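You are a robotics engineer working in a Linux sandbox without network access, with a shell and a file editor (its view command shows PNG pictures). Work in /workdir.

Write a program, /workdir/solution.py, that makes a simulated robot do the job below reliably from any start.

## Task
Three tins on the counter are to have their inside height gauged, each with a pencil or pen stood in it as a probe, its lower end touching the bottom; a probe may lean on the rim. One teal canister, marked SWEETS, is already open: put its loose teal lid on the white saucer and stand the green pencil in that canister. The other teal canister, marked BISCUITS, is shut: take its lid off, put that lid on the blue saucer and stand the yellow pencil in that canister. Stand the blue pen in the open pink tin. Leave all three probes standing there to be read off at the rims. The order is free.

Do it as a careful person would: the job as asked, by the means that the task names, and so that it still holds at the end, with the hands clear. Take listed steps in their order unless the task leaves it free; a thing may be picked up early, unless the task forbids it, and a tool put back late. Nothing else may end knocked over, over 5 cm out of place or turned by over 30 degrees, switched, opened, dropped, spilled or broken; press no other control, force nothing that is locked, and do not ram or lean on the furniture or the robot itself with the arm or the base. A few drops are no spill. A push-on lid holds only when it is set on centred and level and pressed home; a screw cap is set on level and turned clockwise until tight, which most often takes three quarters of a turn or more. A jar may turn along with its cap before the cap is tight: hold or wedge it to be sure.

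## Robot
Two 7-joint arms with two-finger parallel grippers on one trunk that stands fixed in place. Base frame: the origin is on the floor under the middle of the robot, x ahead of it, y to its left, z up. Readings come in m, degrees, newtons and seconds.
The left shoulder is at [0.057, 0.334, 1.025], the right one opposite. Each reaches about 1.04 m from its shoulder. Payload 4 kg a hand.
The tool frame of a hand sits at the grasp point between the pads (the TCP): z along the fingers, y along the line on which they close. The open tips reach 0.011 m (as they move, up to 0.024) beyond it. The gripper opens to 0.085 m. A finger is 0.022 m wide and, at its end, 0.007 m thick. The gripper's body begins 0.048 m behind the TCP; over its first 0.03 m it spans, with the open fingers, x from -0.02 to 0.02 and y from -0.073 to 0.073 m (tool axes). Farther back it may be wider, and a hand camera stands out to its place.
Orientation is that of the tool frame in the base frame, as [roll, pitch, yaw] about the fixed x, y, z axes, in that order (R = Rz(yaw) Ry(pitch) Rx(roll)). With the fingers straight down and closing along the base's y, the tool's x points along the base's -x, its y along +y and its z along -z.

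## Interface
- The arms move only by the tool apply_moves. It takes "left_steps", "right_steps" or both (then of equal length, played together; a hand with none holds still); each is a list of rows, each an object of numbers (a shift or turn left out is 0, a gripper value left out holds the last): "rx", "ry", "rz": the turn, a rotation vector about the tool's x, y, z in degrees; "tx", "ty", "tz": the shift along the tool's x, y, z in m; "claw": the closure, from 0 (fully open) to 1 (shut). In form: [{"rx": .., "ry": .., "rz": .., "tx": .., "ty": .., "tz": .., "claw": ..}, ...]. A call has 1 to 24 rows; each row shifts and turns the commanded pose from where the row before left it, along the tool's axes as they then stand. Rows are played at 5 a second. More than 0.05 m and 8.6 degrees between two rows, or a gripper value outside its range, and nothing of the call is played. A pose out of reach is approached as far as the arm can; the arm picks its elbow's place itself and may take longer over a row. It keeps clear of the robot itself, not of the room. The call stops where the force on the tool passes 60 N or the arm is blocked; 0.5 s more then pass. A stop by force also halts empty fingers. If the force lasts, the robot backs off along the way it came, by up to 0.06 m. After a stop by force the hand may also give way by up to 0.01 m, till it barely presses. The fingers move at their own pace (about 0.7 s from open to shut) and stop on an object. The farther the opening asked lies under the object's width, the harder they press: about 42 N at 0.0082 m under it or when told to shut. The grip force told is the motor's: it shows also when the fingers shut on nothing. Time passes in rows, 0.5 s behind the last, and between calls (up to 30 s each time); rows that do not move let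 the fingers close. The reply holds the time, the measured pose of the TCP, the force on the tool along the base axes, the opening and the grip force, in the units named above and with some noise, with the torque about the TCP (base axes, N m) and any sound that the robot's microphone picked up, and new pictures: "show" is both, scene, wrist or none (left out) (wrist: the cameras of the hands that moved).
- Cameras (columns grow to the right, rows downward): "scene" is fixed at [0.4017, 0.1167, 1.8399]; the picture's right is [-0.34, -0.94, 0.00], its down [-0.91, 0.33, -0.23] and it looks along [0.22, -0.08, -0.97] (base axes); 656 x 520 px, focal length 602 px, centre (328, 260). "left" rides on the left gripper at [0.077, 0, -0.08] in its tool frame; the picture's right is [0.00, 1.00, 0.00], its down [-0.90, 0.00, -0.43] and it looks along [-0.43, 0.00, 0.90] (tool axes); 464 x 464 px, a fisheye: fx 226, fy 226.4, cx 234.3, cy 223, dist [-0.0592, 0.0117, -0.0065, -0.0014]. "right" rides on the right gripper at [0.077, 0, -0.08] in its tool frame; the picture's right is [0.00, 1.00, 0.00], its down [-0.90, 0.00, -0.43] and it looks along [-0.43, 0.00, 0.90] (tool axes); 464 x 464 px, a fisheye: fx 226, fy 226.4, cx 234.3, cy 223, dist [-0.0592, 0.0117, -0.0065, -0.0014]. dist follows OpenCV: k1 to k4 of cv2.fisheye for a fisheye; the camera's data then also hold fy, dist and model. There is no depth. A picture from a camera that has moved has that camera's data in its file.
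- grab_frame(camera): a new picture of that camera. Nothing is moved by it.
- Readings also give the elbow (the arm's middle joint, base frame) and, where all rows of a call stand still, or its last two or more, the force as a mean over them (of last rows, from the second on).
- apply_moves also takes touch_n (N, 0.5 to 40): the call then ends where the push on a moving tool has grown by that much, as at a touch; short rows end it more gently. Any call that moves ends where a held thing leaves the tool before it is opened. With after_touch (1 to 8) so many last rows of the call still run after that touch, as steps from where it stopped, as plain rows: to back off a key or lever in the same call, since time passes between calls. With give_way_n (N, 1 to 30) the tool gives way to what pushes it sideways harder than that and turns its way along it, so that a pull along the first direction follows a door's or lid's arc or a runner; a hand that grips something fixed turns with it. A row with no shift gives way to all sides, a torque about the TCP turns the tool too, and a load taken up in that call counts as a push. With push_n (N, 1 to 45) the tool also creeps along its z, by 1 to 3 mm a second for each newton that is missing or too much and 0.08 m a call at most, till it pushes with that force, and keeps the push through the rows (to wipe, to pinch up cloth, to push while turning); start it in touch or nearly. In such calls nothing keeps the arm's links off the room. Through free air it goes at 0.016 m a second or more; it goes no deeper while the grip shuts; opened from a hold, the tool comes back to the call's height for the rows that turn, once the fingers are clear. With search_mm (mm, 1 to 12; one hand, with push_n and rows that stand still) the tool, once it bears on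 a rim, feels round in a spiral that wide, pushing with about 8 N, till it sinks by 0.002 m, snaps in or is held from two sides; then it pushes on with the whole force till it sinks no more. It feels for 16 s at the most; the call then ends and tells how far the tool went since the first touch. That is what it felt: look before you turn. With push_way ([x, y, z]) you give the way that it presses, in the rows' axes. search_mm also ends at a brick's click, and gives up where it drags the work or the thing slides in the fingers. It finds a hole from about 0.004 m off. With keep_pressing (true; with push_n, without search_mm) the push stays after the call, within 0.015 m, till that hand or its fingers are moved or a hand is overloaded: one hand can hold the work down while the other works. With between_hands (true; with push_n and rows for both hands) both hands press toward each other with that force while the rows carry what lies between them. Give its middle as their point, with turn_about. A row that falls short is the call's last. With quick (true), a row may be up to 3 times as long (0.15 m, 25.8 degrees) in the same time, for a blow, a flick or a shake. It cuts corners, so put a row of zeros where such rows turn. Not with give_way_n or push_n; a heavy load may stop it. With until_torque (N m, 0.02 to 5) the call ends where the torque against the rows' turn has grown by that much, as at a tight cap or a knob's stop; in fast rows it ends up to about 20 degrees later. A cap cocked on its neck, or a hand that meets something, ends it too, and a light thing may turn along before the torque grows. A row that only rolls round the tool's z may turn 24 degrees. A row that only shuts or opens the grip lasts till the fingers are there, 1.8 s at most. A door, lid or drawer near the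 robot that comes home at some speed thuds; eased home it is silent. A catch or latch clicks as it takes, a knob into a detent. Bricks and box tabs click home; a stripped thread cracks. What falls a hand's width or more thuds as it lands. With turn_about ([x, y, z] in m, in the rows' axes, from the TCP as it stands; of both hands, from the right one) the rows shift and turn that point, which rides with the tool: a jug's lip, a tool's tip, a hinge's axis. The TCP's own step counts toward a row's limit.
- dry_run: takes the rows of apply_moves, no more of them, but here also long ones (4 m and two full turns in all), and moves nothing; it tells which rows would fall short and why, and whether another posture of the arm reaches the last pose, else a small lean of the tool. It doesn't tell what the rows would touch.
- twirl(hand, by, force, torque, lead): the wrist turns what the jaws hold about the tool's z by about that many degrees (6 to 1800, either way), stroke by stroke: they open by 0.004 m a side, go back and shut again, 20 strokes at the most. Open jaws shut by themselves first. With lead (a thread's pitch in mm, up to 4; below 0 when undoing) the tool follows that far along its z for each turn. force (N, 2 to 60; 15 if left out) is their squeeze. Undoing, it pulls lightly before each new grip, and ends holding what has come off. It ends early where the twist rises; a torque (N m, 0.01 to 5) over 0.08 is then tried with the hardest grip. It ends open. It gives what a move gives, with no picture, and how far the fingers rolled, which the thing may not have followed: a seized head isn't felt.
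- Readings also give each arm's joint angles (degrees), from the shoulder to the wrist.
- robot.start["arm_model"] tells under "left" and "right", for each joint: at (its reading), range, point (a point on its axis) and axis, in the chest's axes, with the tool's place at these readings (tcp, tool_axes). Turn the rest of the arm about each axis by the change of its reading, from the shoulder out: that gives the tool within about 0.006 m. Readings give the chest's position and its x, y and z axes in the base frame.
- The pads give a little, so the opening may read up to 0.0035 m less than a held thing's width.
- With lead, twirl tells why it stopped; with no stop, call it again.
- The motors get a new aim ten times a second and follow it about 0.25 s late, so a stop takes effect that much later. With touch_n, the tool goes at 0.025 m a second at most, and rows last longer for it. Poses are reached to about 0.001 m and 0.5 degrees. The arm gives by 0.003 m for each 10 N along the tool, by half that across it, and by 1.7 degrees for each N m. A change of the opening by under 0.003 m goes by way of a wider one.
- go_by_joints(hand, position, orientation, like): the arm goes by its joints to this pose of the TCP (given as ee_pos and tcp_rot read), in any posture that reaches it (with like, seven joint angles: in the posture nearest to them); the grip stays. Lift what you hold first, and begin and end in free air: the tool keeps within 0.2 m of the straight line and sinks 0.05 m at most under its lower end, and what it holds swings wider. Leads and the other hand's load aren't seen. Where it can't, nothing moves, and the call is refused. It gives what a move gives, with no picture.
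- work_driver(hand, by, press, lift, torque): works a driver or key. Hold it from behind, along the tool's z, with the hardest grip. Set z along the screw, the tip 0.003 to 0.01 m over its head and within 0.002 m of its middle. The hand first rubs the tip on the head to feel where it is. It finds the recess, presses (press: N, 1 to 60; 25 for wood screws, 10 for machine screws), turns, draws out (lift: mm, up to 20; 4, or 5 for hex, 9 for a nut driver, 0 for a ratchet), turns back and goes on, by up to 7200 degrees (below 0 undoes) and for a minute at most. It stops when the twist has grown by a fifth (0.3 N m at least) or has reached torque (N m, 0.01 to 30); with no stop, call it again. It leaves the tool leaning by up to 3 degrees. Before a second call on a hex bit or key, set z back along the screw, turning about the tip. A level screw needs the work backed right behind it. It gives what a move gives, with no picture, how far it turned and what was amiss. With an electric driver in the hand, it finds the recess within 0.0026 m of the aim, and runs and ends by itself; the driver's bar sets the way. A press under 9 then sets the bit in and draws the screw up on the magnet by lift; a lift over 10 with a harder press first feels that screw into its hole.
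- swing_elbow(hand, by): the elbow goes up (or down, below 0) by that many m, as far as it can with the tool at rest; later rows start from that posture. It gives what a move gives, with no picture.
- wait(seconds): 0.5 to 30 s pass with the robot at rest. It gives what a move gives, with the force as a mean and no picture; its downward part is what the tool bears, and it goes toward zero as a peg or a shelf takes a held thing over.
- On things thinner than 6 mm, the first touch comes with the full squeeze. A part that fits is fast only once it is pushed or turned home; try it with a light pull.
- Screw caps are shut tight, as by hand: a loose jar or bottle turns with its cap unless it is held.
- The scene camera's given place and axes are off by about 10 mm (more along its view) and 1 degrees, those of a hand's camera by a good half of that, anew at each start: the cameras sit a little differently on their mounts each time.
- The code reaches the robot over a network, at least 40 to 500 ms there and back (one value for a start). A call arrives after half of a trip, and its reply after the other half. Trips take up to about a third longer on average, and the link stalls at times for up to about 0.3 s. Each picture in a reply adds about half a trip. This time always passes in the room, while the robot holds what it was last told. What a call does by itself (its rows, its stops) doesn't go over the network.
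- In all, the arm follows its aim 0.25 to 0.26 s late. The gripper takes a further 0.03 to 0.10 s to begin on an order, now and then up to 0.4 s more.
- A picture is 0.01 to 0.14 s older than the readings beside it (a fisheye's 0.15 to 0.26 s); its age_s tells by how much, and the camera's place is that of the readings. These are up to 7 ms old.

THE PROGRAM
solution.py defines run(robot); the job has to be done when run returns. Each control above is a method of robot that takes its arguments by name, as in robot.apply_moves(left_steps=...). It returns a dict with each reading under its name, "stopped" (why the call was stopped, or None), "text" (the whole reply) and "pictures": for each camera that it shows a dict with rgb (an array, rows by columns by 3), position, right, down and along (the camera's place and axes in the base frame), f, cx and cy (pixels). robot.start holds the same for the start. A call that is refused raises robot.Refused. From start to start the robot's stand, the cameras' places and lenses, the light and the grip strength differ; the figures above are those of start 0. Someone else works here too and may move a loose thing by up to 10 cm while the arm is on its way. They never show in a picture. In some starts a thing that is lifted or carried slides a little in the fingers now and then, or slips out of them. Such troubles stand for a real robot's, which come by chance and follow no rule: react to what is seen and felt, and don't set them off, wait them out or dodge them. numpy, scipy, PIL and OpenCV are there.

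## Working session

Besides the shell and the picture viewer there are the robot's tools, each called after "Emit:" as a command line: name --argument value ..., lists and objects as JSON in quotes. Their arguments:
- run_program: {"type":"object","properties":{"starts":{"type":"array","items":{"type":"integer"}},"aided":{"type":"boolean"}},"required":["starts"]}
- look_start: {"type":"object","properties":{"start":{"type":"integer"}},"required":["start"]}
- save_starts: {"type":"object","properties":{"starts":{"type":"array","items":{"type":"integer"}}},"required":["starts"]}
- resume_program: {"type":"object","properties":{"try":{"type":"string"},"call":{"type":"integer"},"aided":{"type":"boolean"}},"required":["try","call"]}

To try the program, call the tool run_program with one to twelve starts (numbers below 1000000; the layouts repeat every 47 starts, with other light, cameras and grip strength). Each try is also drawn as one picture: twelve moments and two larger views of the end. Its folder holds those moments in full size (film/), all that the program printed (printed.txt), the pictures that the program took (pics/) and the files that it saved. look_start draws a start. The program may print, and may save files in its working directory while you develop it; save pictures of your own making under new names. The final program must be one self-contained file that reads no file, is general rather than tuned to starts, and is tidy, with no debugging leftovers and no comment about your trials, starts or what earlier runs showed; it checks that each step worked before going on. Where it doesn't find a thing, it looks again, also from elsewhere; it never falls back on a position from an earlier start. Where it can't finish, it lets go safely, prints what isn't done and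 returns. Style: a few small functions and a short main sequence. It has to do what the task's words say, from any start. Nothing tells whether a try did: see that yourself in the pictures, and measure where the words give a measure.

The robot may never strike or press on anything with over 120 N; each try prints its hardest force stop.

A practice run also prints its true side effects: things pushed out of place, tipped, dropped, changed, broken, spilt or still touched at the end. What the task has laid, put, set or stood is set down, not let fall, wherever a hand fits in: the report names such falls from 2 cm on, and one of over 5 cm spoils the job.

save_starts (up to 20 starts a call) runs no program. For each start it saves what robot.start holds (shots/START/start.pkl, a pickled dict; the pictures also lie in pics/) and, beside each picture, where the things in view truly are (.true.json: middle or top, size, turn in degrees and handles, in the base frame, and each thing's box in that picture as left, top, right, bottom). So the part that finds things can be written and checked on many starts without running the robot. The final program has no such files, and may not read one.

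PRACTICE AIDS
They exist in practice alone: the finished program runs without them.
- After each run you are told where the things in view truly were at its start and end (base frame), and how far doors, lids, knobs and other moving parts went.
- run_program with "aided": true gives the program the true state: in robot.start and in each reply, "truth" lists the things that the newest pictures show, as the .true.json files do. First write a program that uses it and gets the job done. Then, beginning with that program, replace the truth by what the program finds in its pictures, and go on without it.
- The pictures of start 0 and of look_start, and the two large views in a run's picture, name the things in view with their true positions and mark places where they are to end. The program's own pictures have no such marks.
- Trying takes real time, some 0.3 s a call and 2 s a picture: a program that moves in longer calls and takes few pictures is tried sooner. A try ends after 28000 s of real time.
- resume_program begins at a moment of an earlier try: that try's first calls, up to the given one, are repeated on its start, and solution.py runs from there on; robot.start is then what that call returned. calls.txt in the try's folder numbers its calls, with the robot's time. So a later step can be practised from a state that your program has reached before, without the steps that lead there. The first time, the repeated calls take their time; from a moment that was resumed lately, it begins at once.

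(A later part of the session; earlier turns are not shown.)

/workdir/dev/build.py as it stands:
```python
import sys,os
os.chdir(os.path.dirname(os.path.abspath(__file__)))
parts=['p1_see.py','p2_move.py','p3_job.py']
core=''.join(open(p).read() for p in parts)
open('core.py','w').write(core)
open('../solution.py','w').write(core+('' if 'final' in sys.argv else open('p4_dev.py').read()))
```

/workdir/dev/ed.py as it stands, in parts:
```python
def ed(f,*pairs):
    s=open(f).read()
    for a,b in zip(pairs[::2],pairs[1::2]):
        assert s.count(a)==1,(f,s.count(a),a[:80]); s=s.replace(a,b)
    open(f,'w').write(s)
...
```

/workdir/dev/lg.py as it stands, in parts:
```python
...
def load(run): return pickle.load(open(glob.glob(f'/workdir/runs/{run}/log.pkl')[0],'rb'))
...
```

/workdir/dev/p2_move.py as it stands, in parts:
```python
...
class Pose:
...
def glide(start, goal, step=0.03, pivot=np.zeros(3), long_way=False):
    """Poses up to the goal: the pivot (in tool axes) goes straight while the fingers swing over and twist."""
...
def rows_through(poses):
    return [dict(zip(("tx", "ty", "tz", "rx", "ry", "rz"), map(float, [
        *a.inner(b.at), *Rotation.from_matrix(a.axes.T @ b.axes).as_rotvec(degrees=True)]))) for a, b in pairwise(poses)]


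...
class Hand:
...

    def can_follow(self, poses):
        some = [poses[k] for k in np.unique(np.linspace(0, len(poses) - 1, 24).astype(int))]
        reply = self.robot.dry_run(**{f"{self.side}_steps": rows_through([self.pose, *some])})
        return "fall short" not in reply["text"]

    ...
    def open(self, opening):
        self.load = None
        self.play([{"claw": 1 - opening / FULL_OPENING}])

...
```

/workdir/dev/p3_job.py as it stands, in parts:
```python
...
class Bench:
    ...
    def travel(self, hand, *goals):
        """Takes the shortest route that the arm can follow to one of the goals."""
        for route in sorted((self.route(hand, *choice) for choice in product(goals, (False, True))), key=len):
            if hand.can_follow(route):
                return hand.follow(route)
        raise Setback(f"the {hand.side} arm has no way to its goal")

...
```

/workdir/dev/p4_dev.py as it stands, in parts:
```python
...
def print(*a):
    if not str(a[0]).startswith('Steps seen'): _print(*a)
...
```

```bash
cd /workdir/dev; python3 lg.py 014_start15 158 232
```

```text
158 go_by_joints {'hand': 'right', 'position': [0.48, -0.6, 1.1], 'like': [-45, 22, -15, 80, 5, 70, 45], 'orientation': [172.8929238895535, -7.053022130283188, 15.438548586742318]} 
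159 r [1] t 253.9 [ 0.479 -0.599  1.1  ] [173  -7  16] w 0.0847 F [0.0, 0.5, -0.4] J [-40  19 -10  75   3  76  46]  
160 grab_frame {'camera': 'scene'} 
   seen {'whis': [0.71, -0.36, 0.779], 'yelp': [0.62, 0.111, 0.764], 'SWEc': [0.76, -0.129, 0.91], 'SWEl': [0.714, -0.36, 0.812], 'pint': [0.802, 0.028, 0.873], 'blus': [0.7, 0.38, 0.779], 'grep': [0.621, -0.08, 0.764], 'blup': 'in', 'BISc': [0.791, 0.192, 0.91], 'BISl': [0.7, 0.382, 0.812]}
162 r [24] t 260.4 [ 0.55  -0.082  0.898] [-180   15  180] w 0.0847 F [0.5, -0.8, 0.8] J [  6  39 -42  92  45  52 115]  
163 r [1] t 261.1 [ 0.548 -0.079  0.857] [-180   15  180] w 0.0847 F [-0.8, 0.7, 0.5] J [  8  42 -39  95  49  48 111]  
164 grab_frame {'camera': 'right'} 
   seen {'whis': [0.71, -0.362, 0.779], 'grep': [0.622, -0.079, 0.764], 'yelp': [0.621, 0.112, 0.764]}
165 r [1] t 263.5 [ 0.548 -0.079  0.857] [180  15 180] w 0.0296 F [-0.6, 0.6, 0.1] J [  8  42 -39  95  49  48 111]  
167 r [5] t 265.2 [ 0.549 -0.079  0.81 ] [180  15 180] w 0.0296 F [0.1, 0.0, 0.0] J [ 10  46 -35  97  54  42 106]  
168 r [1] t 266.0 [ 0.549 -0.079  0.809] [180  15 180] w 0.0296 F [-0.6, 0.7, 0.4] J [ 10  46 -35  97  54  42 106]  
169 r [4, 3] t 267.4 [ 0.55  -0.079  0.795] [-180   15  180] w 0.0296 F [0.8, 0.6, 0.5] J [ 11  47 -33  98  56  39 104]  
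170 r [17, 2.5] t 270.1 [ 0.549 -0.08   0.785] [-180   15  180] w 0.0296 F [0.1, -0.7, -0.1] J [ 12  48 -32  99  57  38 102] stopped in row 11 (right hand): the force on the t 
   ('touch', 170, np.float64(-0.000529229326815539), None, None)
171 r [1] t 270.9 [ 0.549 -0.08   0.787] [-180   15  180] w 0.0296 F [-0.5, -1.0, -0.1] J [ 12  48 -32  99  57  38 102]  
172 r [1] t 272.1 [ 0.549 -0.08   0.787] [-180   15  180] w 0.0079 F [0.4, -0.3, -0.2] J [ 11  48 -33  98  56  39 103]  
173 r [4] t 273.5 [ 0.55  -0.08   0.807] [-180   15  180] w 0.0079 F [0.4, -0.3, 0.1] J [ 10  46 -34  98  54  41 106]  
175 r [24] t 279.0 [ 0.625 -0.096  0.947] [-157  -54  -12] w 0.0079 F [-1.2, -0.7, -0.2] J [ 27  30  -1 123 160  30 175]  
176 r [4] t 280.4 [ 0.617 -0.08   0.947] [179 -61  17] w 0.0079 F [0.2, -0.3, 0.0] J [ 42  32  16 125 168  36 176]  
177 grab_frame {'camera': 'right'} 
   seen {'whis': [0.701, -0.358, 0.779], 'yelp': [0.621, 0.111, 0.764], 'SWEc': [0.76, -0.13, 0.91], 'SWEl': [0.711, -0.36, 0.812], 'pint': [0.8, 0.03, 0.873], 'blus': [0.701, 0.384, 0.779], 'blup': 'in', 'BISc': [0.794, 0.195, 0.91]}
178 dry (row 5: joint 5, 7 at its end (1 is at the shoulder); short by 0.011 m and 3.0 degrees; another posture of the arm reaches the last pose)
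179 dry (row 2: joint 5, 7 at its end (1 is at the shoulder); short by 0.003 m and 4.0 degrees; another posture of the arm reaches the last pose)
180 dry (row 3: joint 5, 7 at its end (1 is at the shoulder); short by 0.005 m and 4.0 degrees; another posture of the arm reaches the last pose)
182 r [24] t 286.9 [ 0.558 -0.061  0.816] [-176   18 -163] w 0.0079 F [0.1, 0.4, 0.2] J [ 69  54  62 100 118 -44  33]  
183 r [4] t 288.5 [ 0.559 -0.039  0.811] [180  15 179] w 0.0079 F [0.0, 0.3, -0.2] J [ 69  59  65  93 120 -52  11]  
184 r [1] t 289.3 [ 0.557 -0.039  0.811] [ 180   15 -180] w 0.0079 F [0.0, -0.4, -0.3] J [ 70  59  65  93 120 -52  12]  
185 r [5, 3] t 290.9 [ 0.558 -0.038  0.794] [ 180   15 -180] w 0.0079 F [0.3, 0.1, -0.4] J [ 69  60  63  94 118 -50  12]  
186 r [20, 2.5] t 293.7 [ 0.559 -0.038  0.787] [ 180   15 -180] w 0.0079 F [-1.0, -0.7, 0.2] J [ 69  61  63  94 117 -50  13] stopped in row 11 (right hand): the force on the t 
   ('touch', 186, np.float64(9.999999974996676e-05), 'green pencil', (array([-0.064,  0.   ,  0.041]), array([-0.966,  0.   ,  0.257])))
187 r [1] t 294.9 [ 0.558 -0.039  0.787] [ 180   15 -180] w 0.0301 F [0.1, 0.3, -0.2] J [ 69  61  63  94 117 -50  13]  
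189 r [24] t 300.4 [ 0.491 -0.523  1.059] [171  -5  38] w 0.0301 F [0.4, 1.1, 0.1] J [ 27  44 102  89 128 -91 -72]  
190 r [4] t 301.7 [ 0.479 -0.6    1.099] [173  -7  16] w 0.0297 F [0.5, -0.2, -0.2] J [ 12  44 100  77 127 -99 -90]  
191 go_by_joints {'hand': 'right', 'position': [0.48, -0.6, 1.1], 'like': [-45, 22, -15, 80, 5, 70, 45], 'orientation': [172.8929238895535, -7.053022130283188, 15.438548586742318]} 
192 r [1] t 314.2 [ 0.48 -0.6   1.1 ] [173  -7  16] w 0.0851 F [0.3, -0.4, -0.7] J [-42  19 -12  75   4  76  45]  
193 grab_frame {'camera': 'scene'} 
   seen {'whis': [0.71, -0.36, 0.779], 'yelp': [0.621, 0.11, 0.764], 'SWEc': [0.76, -0.129, 0.91], 'SWEl': [0.714, -0.361, 0.812], 'pint': [0.802, 0.028, 0.873], 'blus': [0.7, 0.38, 0.779], 'grep': [0.629, -0.038, 0.764], 'blup': 'in', 'BISc': [0.79, 0.192, 0.91], 'BISl': [0.7, 0.382, 0.812]}
195 r [24] t 320.7 [ 0.557 -0.037  0.901] [-180   15 -180] w 0.0851 F [-0.3, 0.8, -0.5] J [ 11  42 -42  86  46  57 113]  
196 r [1] t 321.7 [ 0.555 -0.04   0.855] [ 180   15 -180] w 0.0851 F [0.3, -0.4, 0.8] J [ 12  45 -39  90  49  51 109]  
197 grab_frame {'camera': 'right'} 
   seen {'whis': [0.709, -0.36, 0.779], 'blus': [0.701, 0.38, 0.779], 'yelp': [0.621, 0.11, 0.764], 'grep': [0.631, -0.039, 0.764]}
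198 r [1] t 323.9 [ 0.555 -0.04   0.854] [ 180   15 -180] w 0.0296 F [0.6, -0.3, -0.4] J [ 12  45 -39  90  49  51 109]  
200 r [5] t 325.6 [ 0.559 -0.04   0.81 ] [ 180   15 -180] w 0.0296 F [-0.1, -0.8, -0.4] J [ 14  49 -36  91  53  46 106]  
201 r [1] t 326.4 [ 0.558 -0.037  0.81 ] [ 180   15 -180] w 0.0296 F [0.4, -0.3, -0.1] J [ 14  49 -36  91  53  46 106]  
202 r [5, 3] t 328.2 [ 0.557 -0.038  0.794] [180  15 180] w 0.0296 F [0.4, 0.0, 0.4] J [ 15  50 -34  92  54  43 103]  
203 r [17, 2.5] t 331.0 [ 0.558 -0.038  0.786] [180  15 180] w 0.0302 F [-0.5, -0.3, -0.2] J [ 15  51 -33  92  55  43 103] stopped in row 11 (right hand): the force on the t 
   ('touch', 203, np.float64(-0.0004292293268114422), None, None)
204 r [1] t 331.8 [ 0.558 -0.038  0.786] [180  15 180] w 0.0302 F [0.6, 0.0, 0.3] J [ 15  51 -34  92  55  43 103]  
205 r [1] t 333.0 [ 0.558 -0.038  0.786] [180  15 180] w 0.0076 F [0.5, -0.1, -0.5] J [ 15  51 -33  92  55  43 103]  
206 r [4] t 334.4 [ 0.557 -0.038  0.808] [180  15 180] w 0.0076 F [0.7, 0.0, 0.0] J [ 14  49 -35  92  53  45 105]  
208 r [24] t 339.9 [ 0.627 -0.04   0.947] [180 -61  16] w 0.0076 F [0.9, 0.9, -0.5] J [ 71  43  53 120  15 -30 -46]  
209 grab_frame {'camera': 'right'} 
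   seen {'whis': [0.709, -0.36, 0.779], 'yelp': [0.636, 0.11, 0.764], 'SWEc': [0.759, -0.129, 0.91], 'SWEl': [0.712, -0.36, 0.812], 'pint': [0.8, 0.03, 0.873], 'blus': [0.701, 0.381, 0.779], 'blup': 'in', 'BISc': [0.791, 0.192, 0.91]}
211 r [11] t 343.5 [ 0.778 -0.123  1.085] [180 -60  17] w 0.0076 F [0.2, -0.3, 0.4] J [ 14  29  -2  90  52   0 -51]  
213 l [21] t 348.4 [0.628 0.085 1.02 ] [180 -69 -59] w 0.0855 F [-0.6, 0.3, 0.2] J [-42  59 -74 108 -67   3 131]  
214 grab_frame {'camera': 'left'} 
   seen {'whis': [0.712, -0.36, 0.779], 'yelp': [0.644, 0.111, 0.764], 'SWEc': [0.76, -0.129, 0.91], 'SWEl': [0.714, -0.36, 0.812], 'pint': [0.8, 0.03, 0.873], 'blup': 'in'}
   ('held', 214, 'green pencil', array([-0.001, -0.   ,  0.001]), np.float64(0.9202642376560272))
216 r [8] t 351.5 [ 0.776 -0.125  1.084] [-180  -60   16] w 0.0076 F [-0.2, -0.5, -0.6] J [ 13  29  -4  90  53   1 -51]  
217 r [7] t 353.5 [ 0.775 -0.123  0.96 ] [-180  -60   16] w 0.0076 F [0.8, 0.5, 0.0] J [ 34  42  29  99  34 -23 -46]  
218 r [8, 3] t 355.6 [ 0.778 -0.123  0.932] [180 -60  16] w 0.0076 F [0.5, 0.2, 1.3] J [ 35  45  30 100  31 -26 -45]  
219 r [24, 2.5] t 358.8 [ 0.779 -0.124  0.922] [180 -60  16] w 0.0076 F [0.5, 0.3, 0.5] J [ 35  47  31 100  31 -28 -45] stopped in row 13 (right hand): the force on the t 
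   ('touch', 219, np.float64(-0.002081697399099469), 'green pencil', (array([-0.065, -0.   ,  0.042]), array([-0.961,  0.   ,  0.278])))
220 r [1] t 359.8 [ 0.779 -0.124  0.922] [180 -60  16] w 0.0179 F [0.1, -0.5, -0.1] J [ 35  47  31 100  31 -28 -45]  
221 r [5] t 361.4 [ 0.754 -0.132  0.957] [180 -60  16] w 0.0178 F [0.2, 0.5, -1.4] J [ 36  40  31 104  33 -26 -44]  
223 l [21] t 366.3 [0.479 0.6   1.099] [-173   -7  -15] w 0.0855 F [0.0, -0.5, 0.1] J [-40  19 -10  75   3  76  45]  
224 go_by_joints {'hand': 'left', 'position': [0.48, 0.6, 1.1], 'like': [-45, 22, -15, 80, 5, 70, 45], 'orientation': [-172.89292388955346, -7.053022130283176, -15.438548586742305]} 
225 l [1] t 367.9 [0.48 0.6  1.1 ] [-173   -7  -15] w 0.0855 F [-0.8, 0.5, -0.3] J [-40  19 -10  75   3  76  45]  
227 r [21] t 373.7 [ 0.481 -0.599  1.102] [173  -7  16] w 0.0178 F [-0.4, -0.8, -0.2] J [-72  35 -76  74  39  87  18]  
228 go_by_joints {'hand': 'right', 'position': [0.48, -0.6, 1.1], 'like': [-45, 22, -15, 80, 5, 70, 45], 'orientation': [172.8929238895535, -7.053022130283188, 15.438548586742318]} 
229 r [1] t 378.7 [ 0.48 -0.6   1.1 ] [173  -7  16] w 0.085 F [0.1, -0.3, -0.3] J [-41  19 -11  75   4  76  45]  
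230 grab_frame {'camera': 'scene'} 
   seen {'whis': [0.71, -0.36, 0.779], 'yelp': [0.621, 0.11, 0.764], 'SWEc': [0.76, -0.129, 0.91], 'SWEl': [0.714, -0.36, 0.812], 'pint': [0.802, 0.028, 0.873], 'blus': [0.7, 0.38, 0.779], 'grep': 'in', 'blup': 'in', 'BISc': [0.79, 0.192, 0.91], 'BISl': [0.7, 0.382, 0.812]}
232 l [24] t 385.2 [0.547 0.11  0.9  ] [-180   15  180] w 0.0855 F [0.2, -0.5, 0.0] J [  2  37 -41  96  43  50 118]  
```

```bash
cd /workdir/dev; python3 - <<'E'
import pickle,numpy as np
s=pickle.load(open('../shots/0/start.pkl','rb'))
import pprint
pprint.pprint(s['arm_model'],width=200)
E
```

```text
{'left': {'at': [-35.2, 32.0, -74.06, 84.51, 30.72, 86.32, 141.63],
          'axis': [[0.0, 0.0, -1.0], [-0.5764, 0.8172, 0.0], [0.4331, 0.3054, 0.848], [0.5081, 0.6944, -0.5096], [0.7825, -0.6193, -0.0638], [0.6206, 0.7841, 0.0004], [0.0006, 0.0, -1.0]],
          'point': [[0.06, 0.33, -0.1284], [0.0569, 0.3344, 0.0], [0.1443, 0.4039, 0.1784], [0.2322, 0.4637, 0.3601], [0.3921, 0.3302, 0.35], [0.4749, 0.2644, 0.3433], [0.4748, 0.2643, 0.1758]],
          'range': [[-175.0, 175.0], [-126.0, 126.0], [-175.0, 175.0], [2.0, 145.0], [-175.0, 175.0], [-117.0, 117.0], [-175.0, 175.0]],
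          'slides': [False, False, False, False, False, False, False],
          'tcp': [0.4749, 0.2643, 0.0338],
          'tool_axes': [[-1.0, -0.0001, -0.0006], [-0.0001, 1.0, 0.0], [0.0006, 0.0, -1.0]]},
 'right': {'at': [-9.88, 14.86, -43.7, 76.39, 10.2, 92.63, 147.61],
           'axis': [[0.0, 0.0, 1.0], [0.1716, 0.9852, 0.0], [-0.2526, 0.044, -0.9666], [-0.5339, 0.8268, 0.1772], [-0.8437, -0.5347, -0.0472], [-0.5353, 0.8447, 0.0003], [-0.001, -0.0009, 1.0]],
           'point': [[0.06, -0.33, -0.1284],
                     [0.0591, -0.3353, 0.0],
                     [0.1111, -0.3508, 0.2033],
                     [0.1609, -0.3548, 0.4078],
                     [0.3333, -0.2381, 0.4188],
                     [0.4226, -0.1813, 0.4238],
                     [0.4227, -0.181, 0.2563]],
           'range': [[-175.0, 175.0], [-126.0, 126.0], [-175.0, 175.0], [2.0, 145.0], [-175.0, 175.0], [-117.0, 117.0], [-175.0, 175.0]],
           'slides': [False, False, False, False, False, False, False],
           'tcp': [0.4228, -0.1809, 0.1143],
           'tool_axes': [[-1.0, 0.0005, -0.001], [0.0005, 1.0, 0.0009], [0.001, 0.0009, -1.0]]}}
```

```bash
cd /workdir/dev; cat > t_wind.py <<'E'
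import sys,glob,numpy as np,lg
for run in sorted(glob.glob('/workdir/runs/'+sys.argv[1])):
    L=lg.load(run.split('/')[-1]); print(run.split('/')[-1]); last={}
    for e in L:
        if e[0]=='call' and e[2]=='apply_moves':
            _,n,k,kw,r=e; side='left' if 'left_steps' in kw else 'right'
            J=np.array(r[side+'_joint angles']); w=J[6]+J[4]*np.cos(np.radians(J[5]))
            if abs(w)>165 or max(abs(J[4]),abs(J[6]))>150: print('  ',n,side[0],np.round(J).astype(int),round(w),np.round(r[side+'_ee_pos'],2),r[side+'_width']) if last.get(side,-9)<n-3 else None; last[side]=n
E
python3 t_wind.py '014*'
```

```text
014_start12
   142 r [ -38   24  -38  129 -104   38  151] 69 [ 0.54 -0.16  1.02] 0.085
   152 l [   1   24   55   76  157  -81 -113] -89 [0.48 0.6  1.1 ] 0.0199
   180 l [ -24   28  -34  130 -118   42  164] 77 [0.52 0.08 1.02] 0.0852
   194 r [   4   26   61   76  153  -82 -111] -89 [ 0.48 -0.6   1.1 ] 0.0177
014_start13
   157 r [  -3   21   46   77  162  -79 -118] -87 [ 0.48 -0.6   1.1 ] 0.0197
   176 r [ 23  25  -4 134 159  38 176] 301 [ 0.57 -0.14  0.94] 0.0074
   183 r [ 44  34  25 122 100  -7 101] 200 [ 0.52 -0.15  0.82] 0.0
014_start14
   195 r [   4   24   59   77  156  -81 -112] -87 [ 0.48 -0.6   1.1 ] 0.0176
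014_start15
   175 r [ 27  30  -1 123 160  30 175] 314 [ 0.63 -0.1   0.95] 0.0079
014_start16
   183 l [   2   23   56   77  157  -80 -113] -86 [0.48 0.6  1.1 ] 0.0201
   211 l [ -36   33  -42  124 -108   36  159] 71 [0.56 0.12 1.02] 0.0852
   225 r [   6   25   63   77  154  -82 -110] -88 [ 0.48 -0.6   1.1 ] 0.0177
014_start17
   142 r [ -37   24  -37  129 -106   38  153] 69 [ 0.54 -0.16  1.02] 0.0853
   152 l [   4   23   58   78  156  -80 -112] -86 [0.48 0.6  1.1 ] 0.02
   211 l [ -22   26  -31  131 -118   44  164] 78 [0.52 0.08 1.02] 0.0854
   278 l [   4   25   60   76  154  -82 -111] -89 [0.48 0.6  1.1 ] 0.0174
014_start4
   195 r [   3   24   57   77  156  -80 -112] -86 [ 0.48 -0.6   1.1 ] 0.0177
014_start5
   175 r [ 28  30   1 121 160  29 175] 315 [ 0.63 -0.09  0.95] 0.0074
014_start7
   170 l [   6   26   64   77  152  -82 -110] -89 [0.48 0.6  1.1 ] 0.0317
   185 l [  41   48   30   56  -22   81 -174] -178 [0.6  0.04 0.94] 0.0854
   241 r [ -39   24  -39  129 -105   37  152] 67 [ 0.54 -0.16  1.02] 0.0848
   251 l [   2   24   55   76  157  -80 -113] -87 [0.48 0.6  1.1 ] 0.0195
   286 l [ -22   26  -31  131 -118   43  163] 78 [0.52 0.08 1.02] 0.0851
   300 r [   5   24   60   77  155  -81 -112] -89 [ 0.48 -0.6   1.1 ] 0.0174
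014_start8
   216 r [  -3   20   44   78  163  -78 -118] -83 [ 0.48 -0.6   1.1 ] 0.0197
   235 r [ 22  25  -5 134 159  38 175] 300 [ 0.58 -0.15  0.95] 0.0075
```

```bash
cd /workdir/dev; python3 lg.py 014_start13 172 200; python3 lg.py 014_start12 122 160
```

```text
172 r [1] t 286.8 [ 0.499 -0.128  0.787] [180  15 180] w 0.0294 F [-0.5, -0.5, 0.0] J [ 10  41 -27 112  59  29  98]  
173 r [1] t 287.9 [ 0.499 -0.128  0.787] [ 180   15 -180] w 0.0074 F [0.0, 0.0, -0.4] J [ 10  41 -27 112  59  29  98]  
174 r [4] t 289.4 [ 0.499 -0.128  0.807] [ 180   15 -180] w 0.0074 F [0.6, -0.4, -0.5] J [  8  39 -30 111  56  32 101]  
176 r [24] t 295.0 [ 0.573 -0.144  0.945] [-158  -54  -14] w 0.0074 F [0.4, -0.2, -0.1] J [ 23  25  -4 134 159  38 176]  
177 r [3] t 296.2 [ 0.566 -0.13   0.948] [179 -61  14] w 0.0074 F [0.5, 0.1, -0.8] J [ 43  27  18 137 168  42 176]  
178 grab_frame {'camera': 'right'} 
   seen {'whis': [0.65, -0.41, 0.778], 'yelp': [0.569, 0.061, 0.763], 'SWEc': [0.71, -0.182, 0.909], 'SWEl': [0.661, -0.412, 0.811], 'pint': [0.751, -0.02, 0.872], 'blus': [0.65, 0.334, 0.778], 'blup': 'in', 'BISc': [0.743, 0.144, 0.909]}
179 dry (row 5: joint 5, 7 at its end (1 is at the shoulder); short by 0.01 m and 2.0 degrees; another posture of the arm reaches the last pose)
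180 dry (row 2: joint 5, 7 at its end (1 is at the shoulder); short by 0.003 m and 4.0 degrees; another posture of the arm reaches the last pose)
181 dry (row 3: joint 5, 7 at its end (1 is at the shoulder); short by 0.006 m and 4.0 degrees; another posture of the arm reaches the last pose)
183 r [24] t 302.7 [ 0.521 -0.147  0.817] [-163   20 -129] w 0.0 F [-1.9, 0.6, -0.1] J [ 44  34  25 122 100  -7 101] stopped in row 21 (right hand): the held thing lef 
184 r [1] t 304.0 [ 0.521 -0.148  0.817] [-163   20 -129] w 0.03 F [-1.2, 1.0, 0.2] J [ 44  34  24 122 100  -6 101]  
185 dry (row 18: joint 5, 7 at its end (1 is at the shoulder); short by 0.013 m and 4.0 degrees; another posture of the arm reaches the last pose)
187 r [24] t 310.1 [ 0.491 -0.482  1.028] [166  -2  70] w 0.03 F [0.2, 0.5, -0.6] J [ 35  41  99  99 128 -81 -41]  
188 r [8] t 312.3 [ 0.477 -0.602  1.099] [173  -7  16] w 0.03 F [0.3, 0.1, 0.0] J [  11   45  102   77  126 -101  -89]  
189 go_by_joints {'hand': 'right', 'position': [0.48, -0.6, 1.1], 'like': [-45, 22, -15, 80, 5, 70, 45], 'orientation': [172.8929238895535, -7.053022130283188, 15.438548586742318]} 
190 r [1] t 327.6 [ 0.479 -0.6    1.1  ] [173  -7  16] w 0.0853 F [0.0, 0.2, 0.0] J [-40  19 -10  75   3  76  45]  
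191 grab_frame {'camera': 'scene'} 
   seen {'whis': [0.66, -0.413, 0.778], 'yelp': [0.57, 0.061, 0.763], 'SWEc': [0.71, -0.178, 0.909], 'SWEl': [0.663, -0.413, 0.811], 'pint': [0.75, -0.018, 0.872], 'blus': [0.65, 0.332, 0.778], 'blup': 'in', 'BISc': [0.74, 0.141, 0.909], 'BISl': [0.651, 0.332, 0.811]}
193 l [19] t 333.9 [0.642 0.119 1.051] [-176  -20  -26] w 0.0853 F [-0.2, 0.2, -0.3] J [ 10  30 -18  70  14  62  -4]  
194 grab_frame {'camera': 'left'} 
   seen {'whis': [0.66, -0.414, 0.778], 'yelp': [0.568, 0.061, 0.763], 'SWEc': [0.709, -0.178, 0.909], 'SWEl': [0.662, -0.414, 0.811], 'pint': [0.75, -0.02, 0.872], 'blus': [0.65, 0.332, 0.778], 'blup': 'in', 'BISc': [0.74, 0.141, 0.909]}
196 l [20] t 340.2 [0.475 0.599 1.1  ] [-173   -7  -16] w 0.0853 F [0.0, 0.9, -0.4] J [-39  18  -8  76   2  76  46]  
197 go_by_joints {'hand': 'left', 'position': [0.48, 0.6, 1.1], 'like': [-45, 22, -15, 80, 5, 70, 45], 'orientation': [-172.89292388955346, -7.053022130283176, -15.438548586742305]} 
198 l [1] t 342.0 [0.48 0.6  1.1 ] [-173   -7  -16] w 0.0853 F [0.6, -0.5, 0.0] J [-39  19  -8  75   2  76  46]  
200 r [21] t 347.1 [ 0.561 -0.178  0.859] [-180   15 -113] w 0.0853 F [0.4, 0.0, 1.3] J [  10   35    0   97  -20   41 -108]  
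122 grab_frame {'camera': 'scene'} 
   seen {'whis': [0.61, -0.362, 0.778], 'yelp': [0.52, 0.109, 0.763], 'SWEc': [0.661, -0.132, 0.909], 'SWEl': [0.614, -0.363, 0.811], 'pint': [0.7, 0.028, 0.872], 'blus': [0.601, 0.38, 0.778], 'grep': [0.519, -0.081, 0.763], 'blup': [0.51, 0.02, 0.764], 'BISc': [0.69, 0.189, 0.909], 'BISl': [0.602, 0.378, 0.811]}
124 l [24] t 200.1 [0.452 0.021 0.942] [-180   15  180] w 0.0851 F [-0.8, 0.3, 0.5] J [ 14  32 -46  97  42  58 104]  
125 l [2] t 201.2 [0.454 0.02  0.855] [180  15 180] w 0.0851 F [0.4, 0.6, 0.6] J [ 19  39 -39 103  51  47  94]  
126 grab_frame {'camera': 'left'} 
   seen {'whis': [0.61, -0.358, 0.778], 'yelp': [0.522, 0.108, 0.763], 'blus': [0.601, 0.382, 0.778], 'grep': [0.52, -0.081, 0.763], 'blup': [0.516, 0.02, 0.764]}
127 l [1] t 203.8 [0.454 0.02  0.855] [180  15 180] w 0.0324 F [0.3, 0.0, 0.2] J [ 19  39 -39 103  51  47  94]  
129 l [5] t 205.7 [0.456 0.02  0.81 ] [180  15 180] w 0.0324 F [0.0, 0.1, 0.2] J [ 21  43 -35 105  57  42  88]  
130 l [1] t 207.3 [0.458 0.019 0.809] [180  15 180] w 0.0324 F [0.7, -0.1, 0.9] J [ 21  43 -35 105  57  42  89]  
131 l [5, 3] t 209.0 [0.458 0.019 0.792] [-180   15  180] w 0.0324 F [0.7, -0.7, -0.3] J [ 22  45 -33 106  59  39  86]  
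132 l [16, 2.5] t 211.6 [0.458 0.019 0.785] [-180   15  180] w 0.0324 F [-0.8, -0.5, 0.4] J [ 23  45 -32 106  60  38  85] stopped in row 9 (left hand): the force on the too 
   ('touch', 132, np.float64(0.00037077067314938983), None, None)
133 l [1] t 212.5 [0.458 0.019 0.786] [-180   15  180] w 0.0324 F [0.1, 0.0, -0.8] J [ 23  45 -32 106  60  38  85]  
134 l [1] t 214.0 [0.458 0.019 0.786] [-180   15  180] w 0.0124 F [-0.1, 0.6, -0.1] J [ 23  45 -32 106  60  38  85]  
135 l [4] t 215.5 [0.458 0.019 0.806] [-180   15  180] w 0.0124 F [0.8, 0.5, -0.4] J [ 21  43 -34 105  58  40  88]  
137 l [23] t 221.1 [0.508 0.023 0.92 ] [-179  -62  -26] w 0.0124 F [-0.3, 0.1, 0.1] J [ 76  40  44 140   2 -50 -31]  
138 grab_frame {'camera': 'left'} 
   seen {'whis': [0.611, -0.364, 0.778], 'SWEc': [0.662, -0.132, 0.909], 'pint': [0.701, 0.028, 0.872], 'grep': [0.529, -0.081, 0.763], 'BISc': [0.69, 0.19, 0.909]}
140 l [11] t 224.9 [0.706 0.025 1.022] [-180  -62  -25] w 0.0124 F [0.5, -0.4, 0.4] J [ 46  33  31 105  35 -22 -45]  
142 r [17] t 229.4 [ 0.538 -0.162  1.021] [-180  -65   50] w 0.085 F [0.2, 0.9, -0.1] J [ -38   24  -38  129 -104   38  151]  
143 grab_frame {'camera': 'right'} 
   seen {'yelp': [0.521, 0.109, 0.763], 'SWEc': [0.659, -0.132, 0.909], 'SWEl': [0.613, -0.364, 0.811], 'pint': [0.701, 0.03, 0.872], 'blus': [0.602, 0.381, 0.778], 'BISc': [0.689, 0.189, 0.909]}
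   ('held', 143, 'blue pen', array([0.   , 0.   , 0.001]), np.float64(-0.09818593432813885))
145 l [7] t 232.6 [0.706 0.028 1.016] [-180  -62  -26] w 0.0124 F [0.7, -0.1, -0.1] J [ 46  34  31 105  36 -23 -46]  
146 l [5] t 234.3 [0.705 0.029 0.928] [-180  -62  -25] w 0.0124 F [-0.4, 0.0, -0.3] J [ 48  45  36 109  24 -36 -41]  
147 l [7, 3] t 236.4 [0.706 0.026 0.902] [-180  -62  -25] w 0.0124 F [0.0, 0.5, -1.0] J [ 48  49  36 109  21 -39 -40]  
148 l [24, 2.5] t 240.5 [0.704 0.027 0.889] [-180  -62  -25] w 0.0117 F [-0.2, -0.1, 1.8] J [ 48  51  36 109  20 -41 -39] stopped in row 17 (left hand): the force on the to 
   ('touch', 148, np.float64(-0.004696779951364416), 'blue pen', (array([-0.049,  0.   ,  0.038]), array([-0.966, -0.   ,  0.259])))
149 l [1] t 241.6 [0.704 0.027 0.889] [-180  -62  -25] w 0.0199 F [0.1, 0.4, -0.7] J [ 48  51  36 109  20 -41 -39]  
150 l [5] t 243.3 [0.681 0.039 0.923] [-180  -62  -25] w 0.0199 F [0.0, 0.3, 0.4] J [ 49  44  36 114  22 -40 -37]  
152 l [24] t 249.3 [0.48  0.602 1.098] [-173   -7  -15] w 0.0199 F [0.6, 0.3, -0.5] J [   1   24   55   76  157  -81 -113]  
153 go_by_joints {'hand': 'left', 'position': [0.48, 0.6, 1.1], 'like': [-45, 22, -15, 80, 5, 70, 45], 'orientation': [-172.89292388955346, -7.053022130283176, -15.438548586742305]} 
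154 l [1] t 262.9 [0.48 0.6  1.1 ] [-173   -7  -16] w 0.0852 F [0.0, 0.1, 0.1] J [-42  19 -12  75   4  77  45]  
156 r [17] t 267.3 [ 0.478 -0.602  1.099] [173  -7  15] w 0.085 F [0.5, 0.0, -0.5] J [-35  18  -2  76   0  76  48]  
157 go_by_joints {'hand': 'right', 'position': [0.48, -0.6, 1.1], 'like': [-45, 22, -15, 80, 5, 70, 45], 'orientation': [172.8929238895535, -7.053022130283188, 15.438548586742318]} 
158 r [1] t 269.4 [ 0.48 -0.6   1.1 ] [173  -7  15] w 0.085 F [-0.4, 0.0, 0.1] J [-40  19 -10  75   3  76  45]  
159 grab_frame {'camera': 'scene'} 
   seen {'whis': [0.61, -0.362, 0.778], 'yelp': [0.52, 0.109, 0.763], 'SWEc': [0.661, -0.132, 0.909], 'SWEl': [0.614, -0.363, 0.811], 'pint': [0.7, 0.028, 0.872], 'blus': [0.601, 0.38, 0.778], 'grep': [0.52, -0.081, 0.763], 'blup': 'in', 'BISc': [0.69, 0.189, 0.909], 'BISl': [0.602, 0.378, 0.811]}
```

```bash
cd /workdir/dev; cat slips.py; python3 slips.py '01[34]*'; cat ed.py
```

```text
import sys,glob,os
from lg import *
for g in sys.argv[1:]:
  for p in sorted(glob.glob('../runs/'+g)):
    run=os.path.basename(p); L=[e for e in load(run) if e[0]=='call']; held=None; gf=[]
    for i,e in enumerate(L):
        if e[2]!='apply_moves': continue
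        side='left' if 'left_steps' in e[3] else 'right'; r=e[4]; w=r[side+'_width']
        if held is None and r[side+'_gripper_force']>15 and w>.004: held=(side,w,r['t'],r[side+'_gripper_force'],r[side+'_ee_pos'],r[side+'_tcp_rot']); gf.append(r[side+'_gripper_force'])
        elif held and side==held[0]:
            if w<held[1]/2 or 'left the tool' in (r['stopped'] or ''):
                T=next(x[4].get('truth') for x in L[i:] if x[2]=='grab_frame') or []
                k='pen' if held[1]>.009 else 'pencil'
                print(run,e[1],side[0],'w',held[1],'F',held[3],'dt',round(r['t']-held[2],1),'at',np.round(r[side+'_ee_pos'],2),np.round(r[side+'_tcp_rot']),(r['stopped'] or '')[11:17],'->',[(t['centre'],t['yaw']) for t in T if t['name']==k and t['centre'][2]<.8 and t['yaw']!=0]); held=None
            elif r[side+'_gripper_force']<15: held=None
    if not len(sys.argv)>5: print('   ',run,'grip',np.round(np.mean(gf),1),len(gf))
013_start0 248 l w 0.0077 F 41.4 dt 8.5 at [0.62 0.11 0.95] [-180.  -61.  -11.]  -> [([0.701, 0.09, 0.764], 174.0)]
013_start0 306 l w 0.0077 F 41.8 dt 1.4 at [0.57 0.12 0.81] [180.  15. 176.]  -> [([0.642, 0.113, 0.764], -4.0)]
013_start0 336 l w 0.0075 F 41.9 dt 5.1 at [0.63 0.18 0.84] [142.   1.  82.] row 15 -> [([0.645, 0.118, 0.764], -61.0)]
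    013_start0 grip 41.8 9
    013_start2 grip 43.6 5
    013_start3 grip 43.0 5
    013_start6 grip 36.7 5
    014_start12 grip 23.7 5
014_start13 183 r w 0.0074 F 21.9 dt 14.8 at [ 0.52 -0.15  0.82] [-163.   20. -129.] row 21 -> [([0.592, -0.111, 0.764], 68.0)]
    014_start13 grip 21.9 6
    014_start14 grip 27.9 5
    014_start15 grip 23.6 6
014_start16 137 l w 0.012 F 34.7 dt 3.8 at [0.51 0.04 0.81] [-161.   17. -140.] row 8  -> [([0.557, 0.067, 0.765], 10.0)]
    014_start16 grip 34.8 6
014_start17 174 r w 0.0076 F 25.7 dt 6.6 at [ 0.5  -0.03  0.88] [140. -13.  91.] row 20 -> [([0.533, -0.069, 0.764], -55.0)]
    014_start17 grip 25.9 6
    014_start4 grip 41.8 5
    014_start5 grip 28.8 6
014_start7 135 l w 0.0119 F 36.9 dt 1.4 at [0.46 0.02 0.81] [-180.   15.  180.]  -> []
014_start7 167 l w 0.012 F 36.7 dt 6.8 at [0.51 0.02 0.92] [179. -63. -25.]  -> [([0.59, 0.044, 0.766], 159.0)]
    014_start7 grip 36.8 8
014_start8 135 r w 0.0119 F 32.9 dt 1.4 at [ 0.51 -0.03  0.81] [-180.   15.  180.]  -> []
014_start8 165 r w 0.0101 F 32.7 dt 1.4 at [ 0.51 -0.03  0.81] [-180.   15.  179.]  -> []
    014_start8 grip 32.8 8
def ed(f,*pairs):
    s=open(f).read()
    for a,b in zip(pairs[::2],pairs[1::2]):
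        assert s.count(a)==1,(f,s.count(a),a[:80]); s=s.replace(a,b)
    open(f,'w').write(s)
def between(f,a,b,new):
    s=open(f).read(); i=s.index(a); j=s.index(b,i) if b else len(s); open(f,'w').write(s[:i]+new+s[j:])
```

```bash
cd /workdir/dev; python3 - <<'E'
from ed import *
ed('p2_move.py','''    def can_follow(self, poses):''','''    def winds_up(self, poses):
        """Whether following the poses would twist the wrist to near the ends of its joints."""
        *_, forearm, bend, roll = self.reading[f"{self.side}_joint angles"]
        twist = sum(row["rz"] for row in rows_through([self.pose, *poses]))
        return abs(roll + forearm * np.cos(np.radians(bend)) + self.outward * twist) > 200

    def can_follow(self, poses):''')
ed('p3_job.py','''        """Takes the shortest route that the arm can follow to one of the goals."""
        for route in sorted((self.route(hand, *choice) for choice in product(goals, (False, True))), key=len):
''','''        """Takes the easiest route that the arm can follow to one of the goals."""
        routes = [self.route(hand, *choice) for choice in product(goals, (False, True))]
        for route in sorted(routes, key=lambda route: (hand.winds_up(route), len(route))):
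''')
E
python3 build.py; cat > t_wind2.py <<'E'
import sys,glob,numpy as np,lg
from core import *
for run in ['014_start15','014_start12']:
    L=lg.load(run); prev={}
    for e in L:
        if e[0]=='call' and e[2] in('apply_moves','go_by_joints'):
            _,n,k,kw,r=e; side=kw.get('hand') or ('left' if 'left_steps' in kw else 'right')
            J=np.array(r[side+'_joint angles']); w=J[6]+J[4]*np.cos(np.radians(J[5]))
            p=Pose(np.array(r[side+'_ee_pos']),Rotation.from_euler('xyz',r[side+'_tcp_rot'],degrees=True).as_matrix())
            if side in prev and k=='apply_moves':
                tw=sum(x['rz'] for x in rows_through([prev[side][0],*glide(prev[side][0],p)]))
                if abs(tw)>30: print(n,side,round(prev[side][1]),'pred',round(prev[side][1]+(1 if side=='left' else -1)*tw),'got',round(w))
            prev[side]=(p,w)
E
python3 t_wind2.py
```

```text
16 left -3 pred -36 got -6
22 left 0 pred 119 got 89
25 left 89 pred 139 got 126
28 left 126 pred -29 got 43
38 right -2 pred -36 got -6
44 right -1 pred 119 got 89
47 right 89 pred 139 got 126
50 right 126 pred -29 got 43
69 left 46 pred 98 got 50
80 left 53 pred 1 got 45
103 right 46 pred 98 got 49
118 right 54 pred 3 got 46
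124 left 46 pred 210 got 135
137 left 141 pred -20 got -27
142 right 46 pred 78 got 59
157 right 59 pred 28 got 47
162 right 46 pred 210 got 142
175 right 146 pred 324 got 314
182 right 313 pred 135 got 118
189 right 88 pred -54 got -75
195 right 46 pred 210 got 138
208 right 143 pred -23 got -33
213 left 46 pred 83 got 64
223 left 64 pred 27 got 46
232 left 46 pred 211 got 146
245 left 150 pred -21 got -28
251 right 46 pred 88 got 63
265 right 63 pred 21 got 46
16 left -2 pred -36 got -7
22 left 0 pred 118 got 89
25 left 89 pred 140 got 126
28 left 126 pred -29 got 43
38 right -2 pred -36 got -6
44 right 0 pred 118 got 88
47 right 88 pred 138 got 125
50 right 125 pred -29 got 43
69 left 46 pred 99 got 46
80 left 50 pred -3 got 46
103 right 46 pred 101 got 47
118 right 51 pred -4 got 47
124 left 46 pred 210 got 126
137 left 132 pred -26 got -29
161 right 46 pred 211 got 134
174 right 137 pred -5 got -8
180 left 46 pred 80 got 77
190 left 77 pred 42 got 47
199 left 46 pred 210 got 138
212 left 141 pred -28 got -30
217 right 46 pred 86 got 72
231 right 72 pred 33 got 47
```

```bash
cd /workdir/dev; sed -i 's/self.outward \* twist) > 200/self.outward * twist) > 250/' p2_move.py; python3 build.py; grep -n "> 250" ../solution.py
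```

```text
466:        return abs(roll + forearm * np.cos(np.radians(bend)) + self.outward * twist) > 250
```

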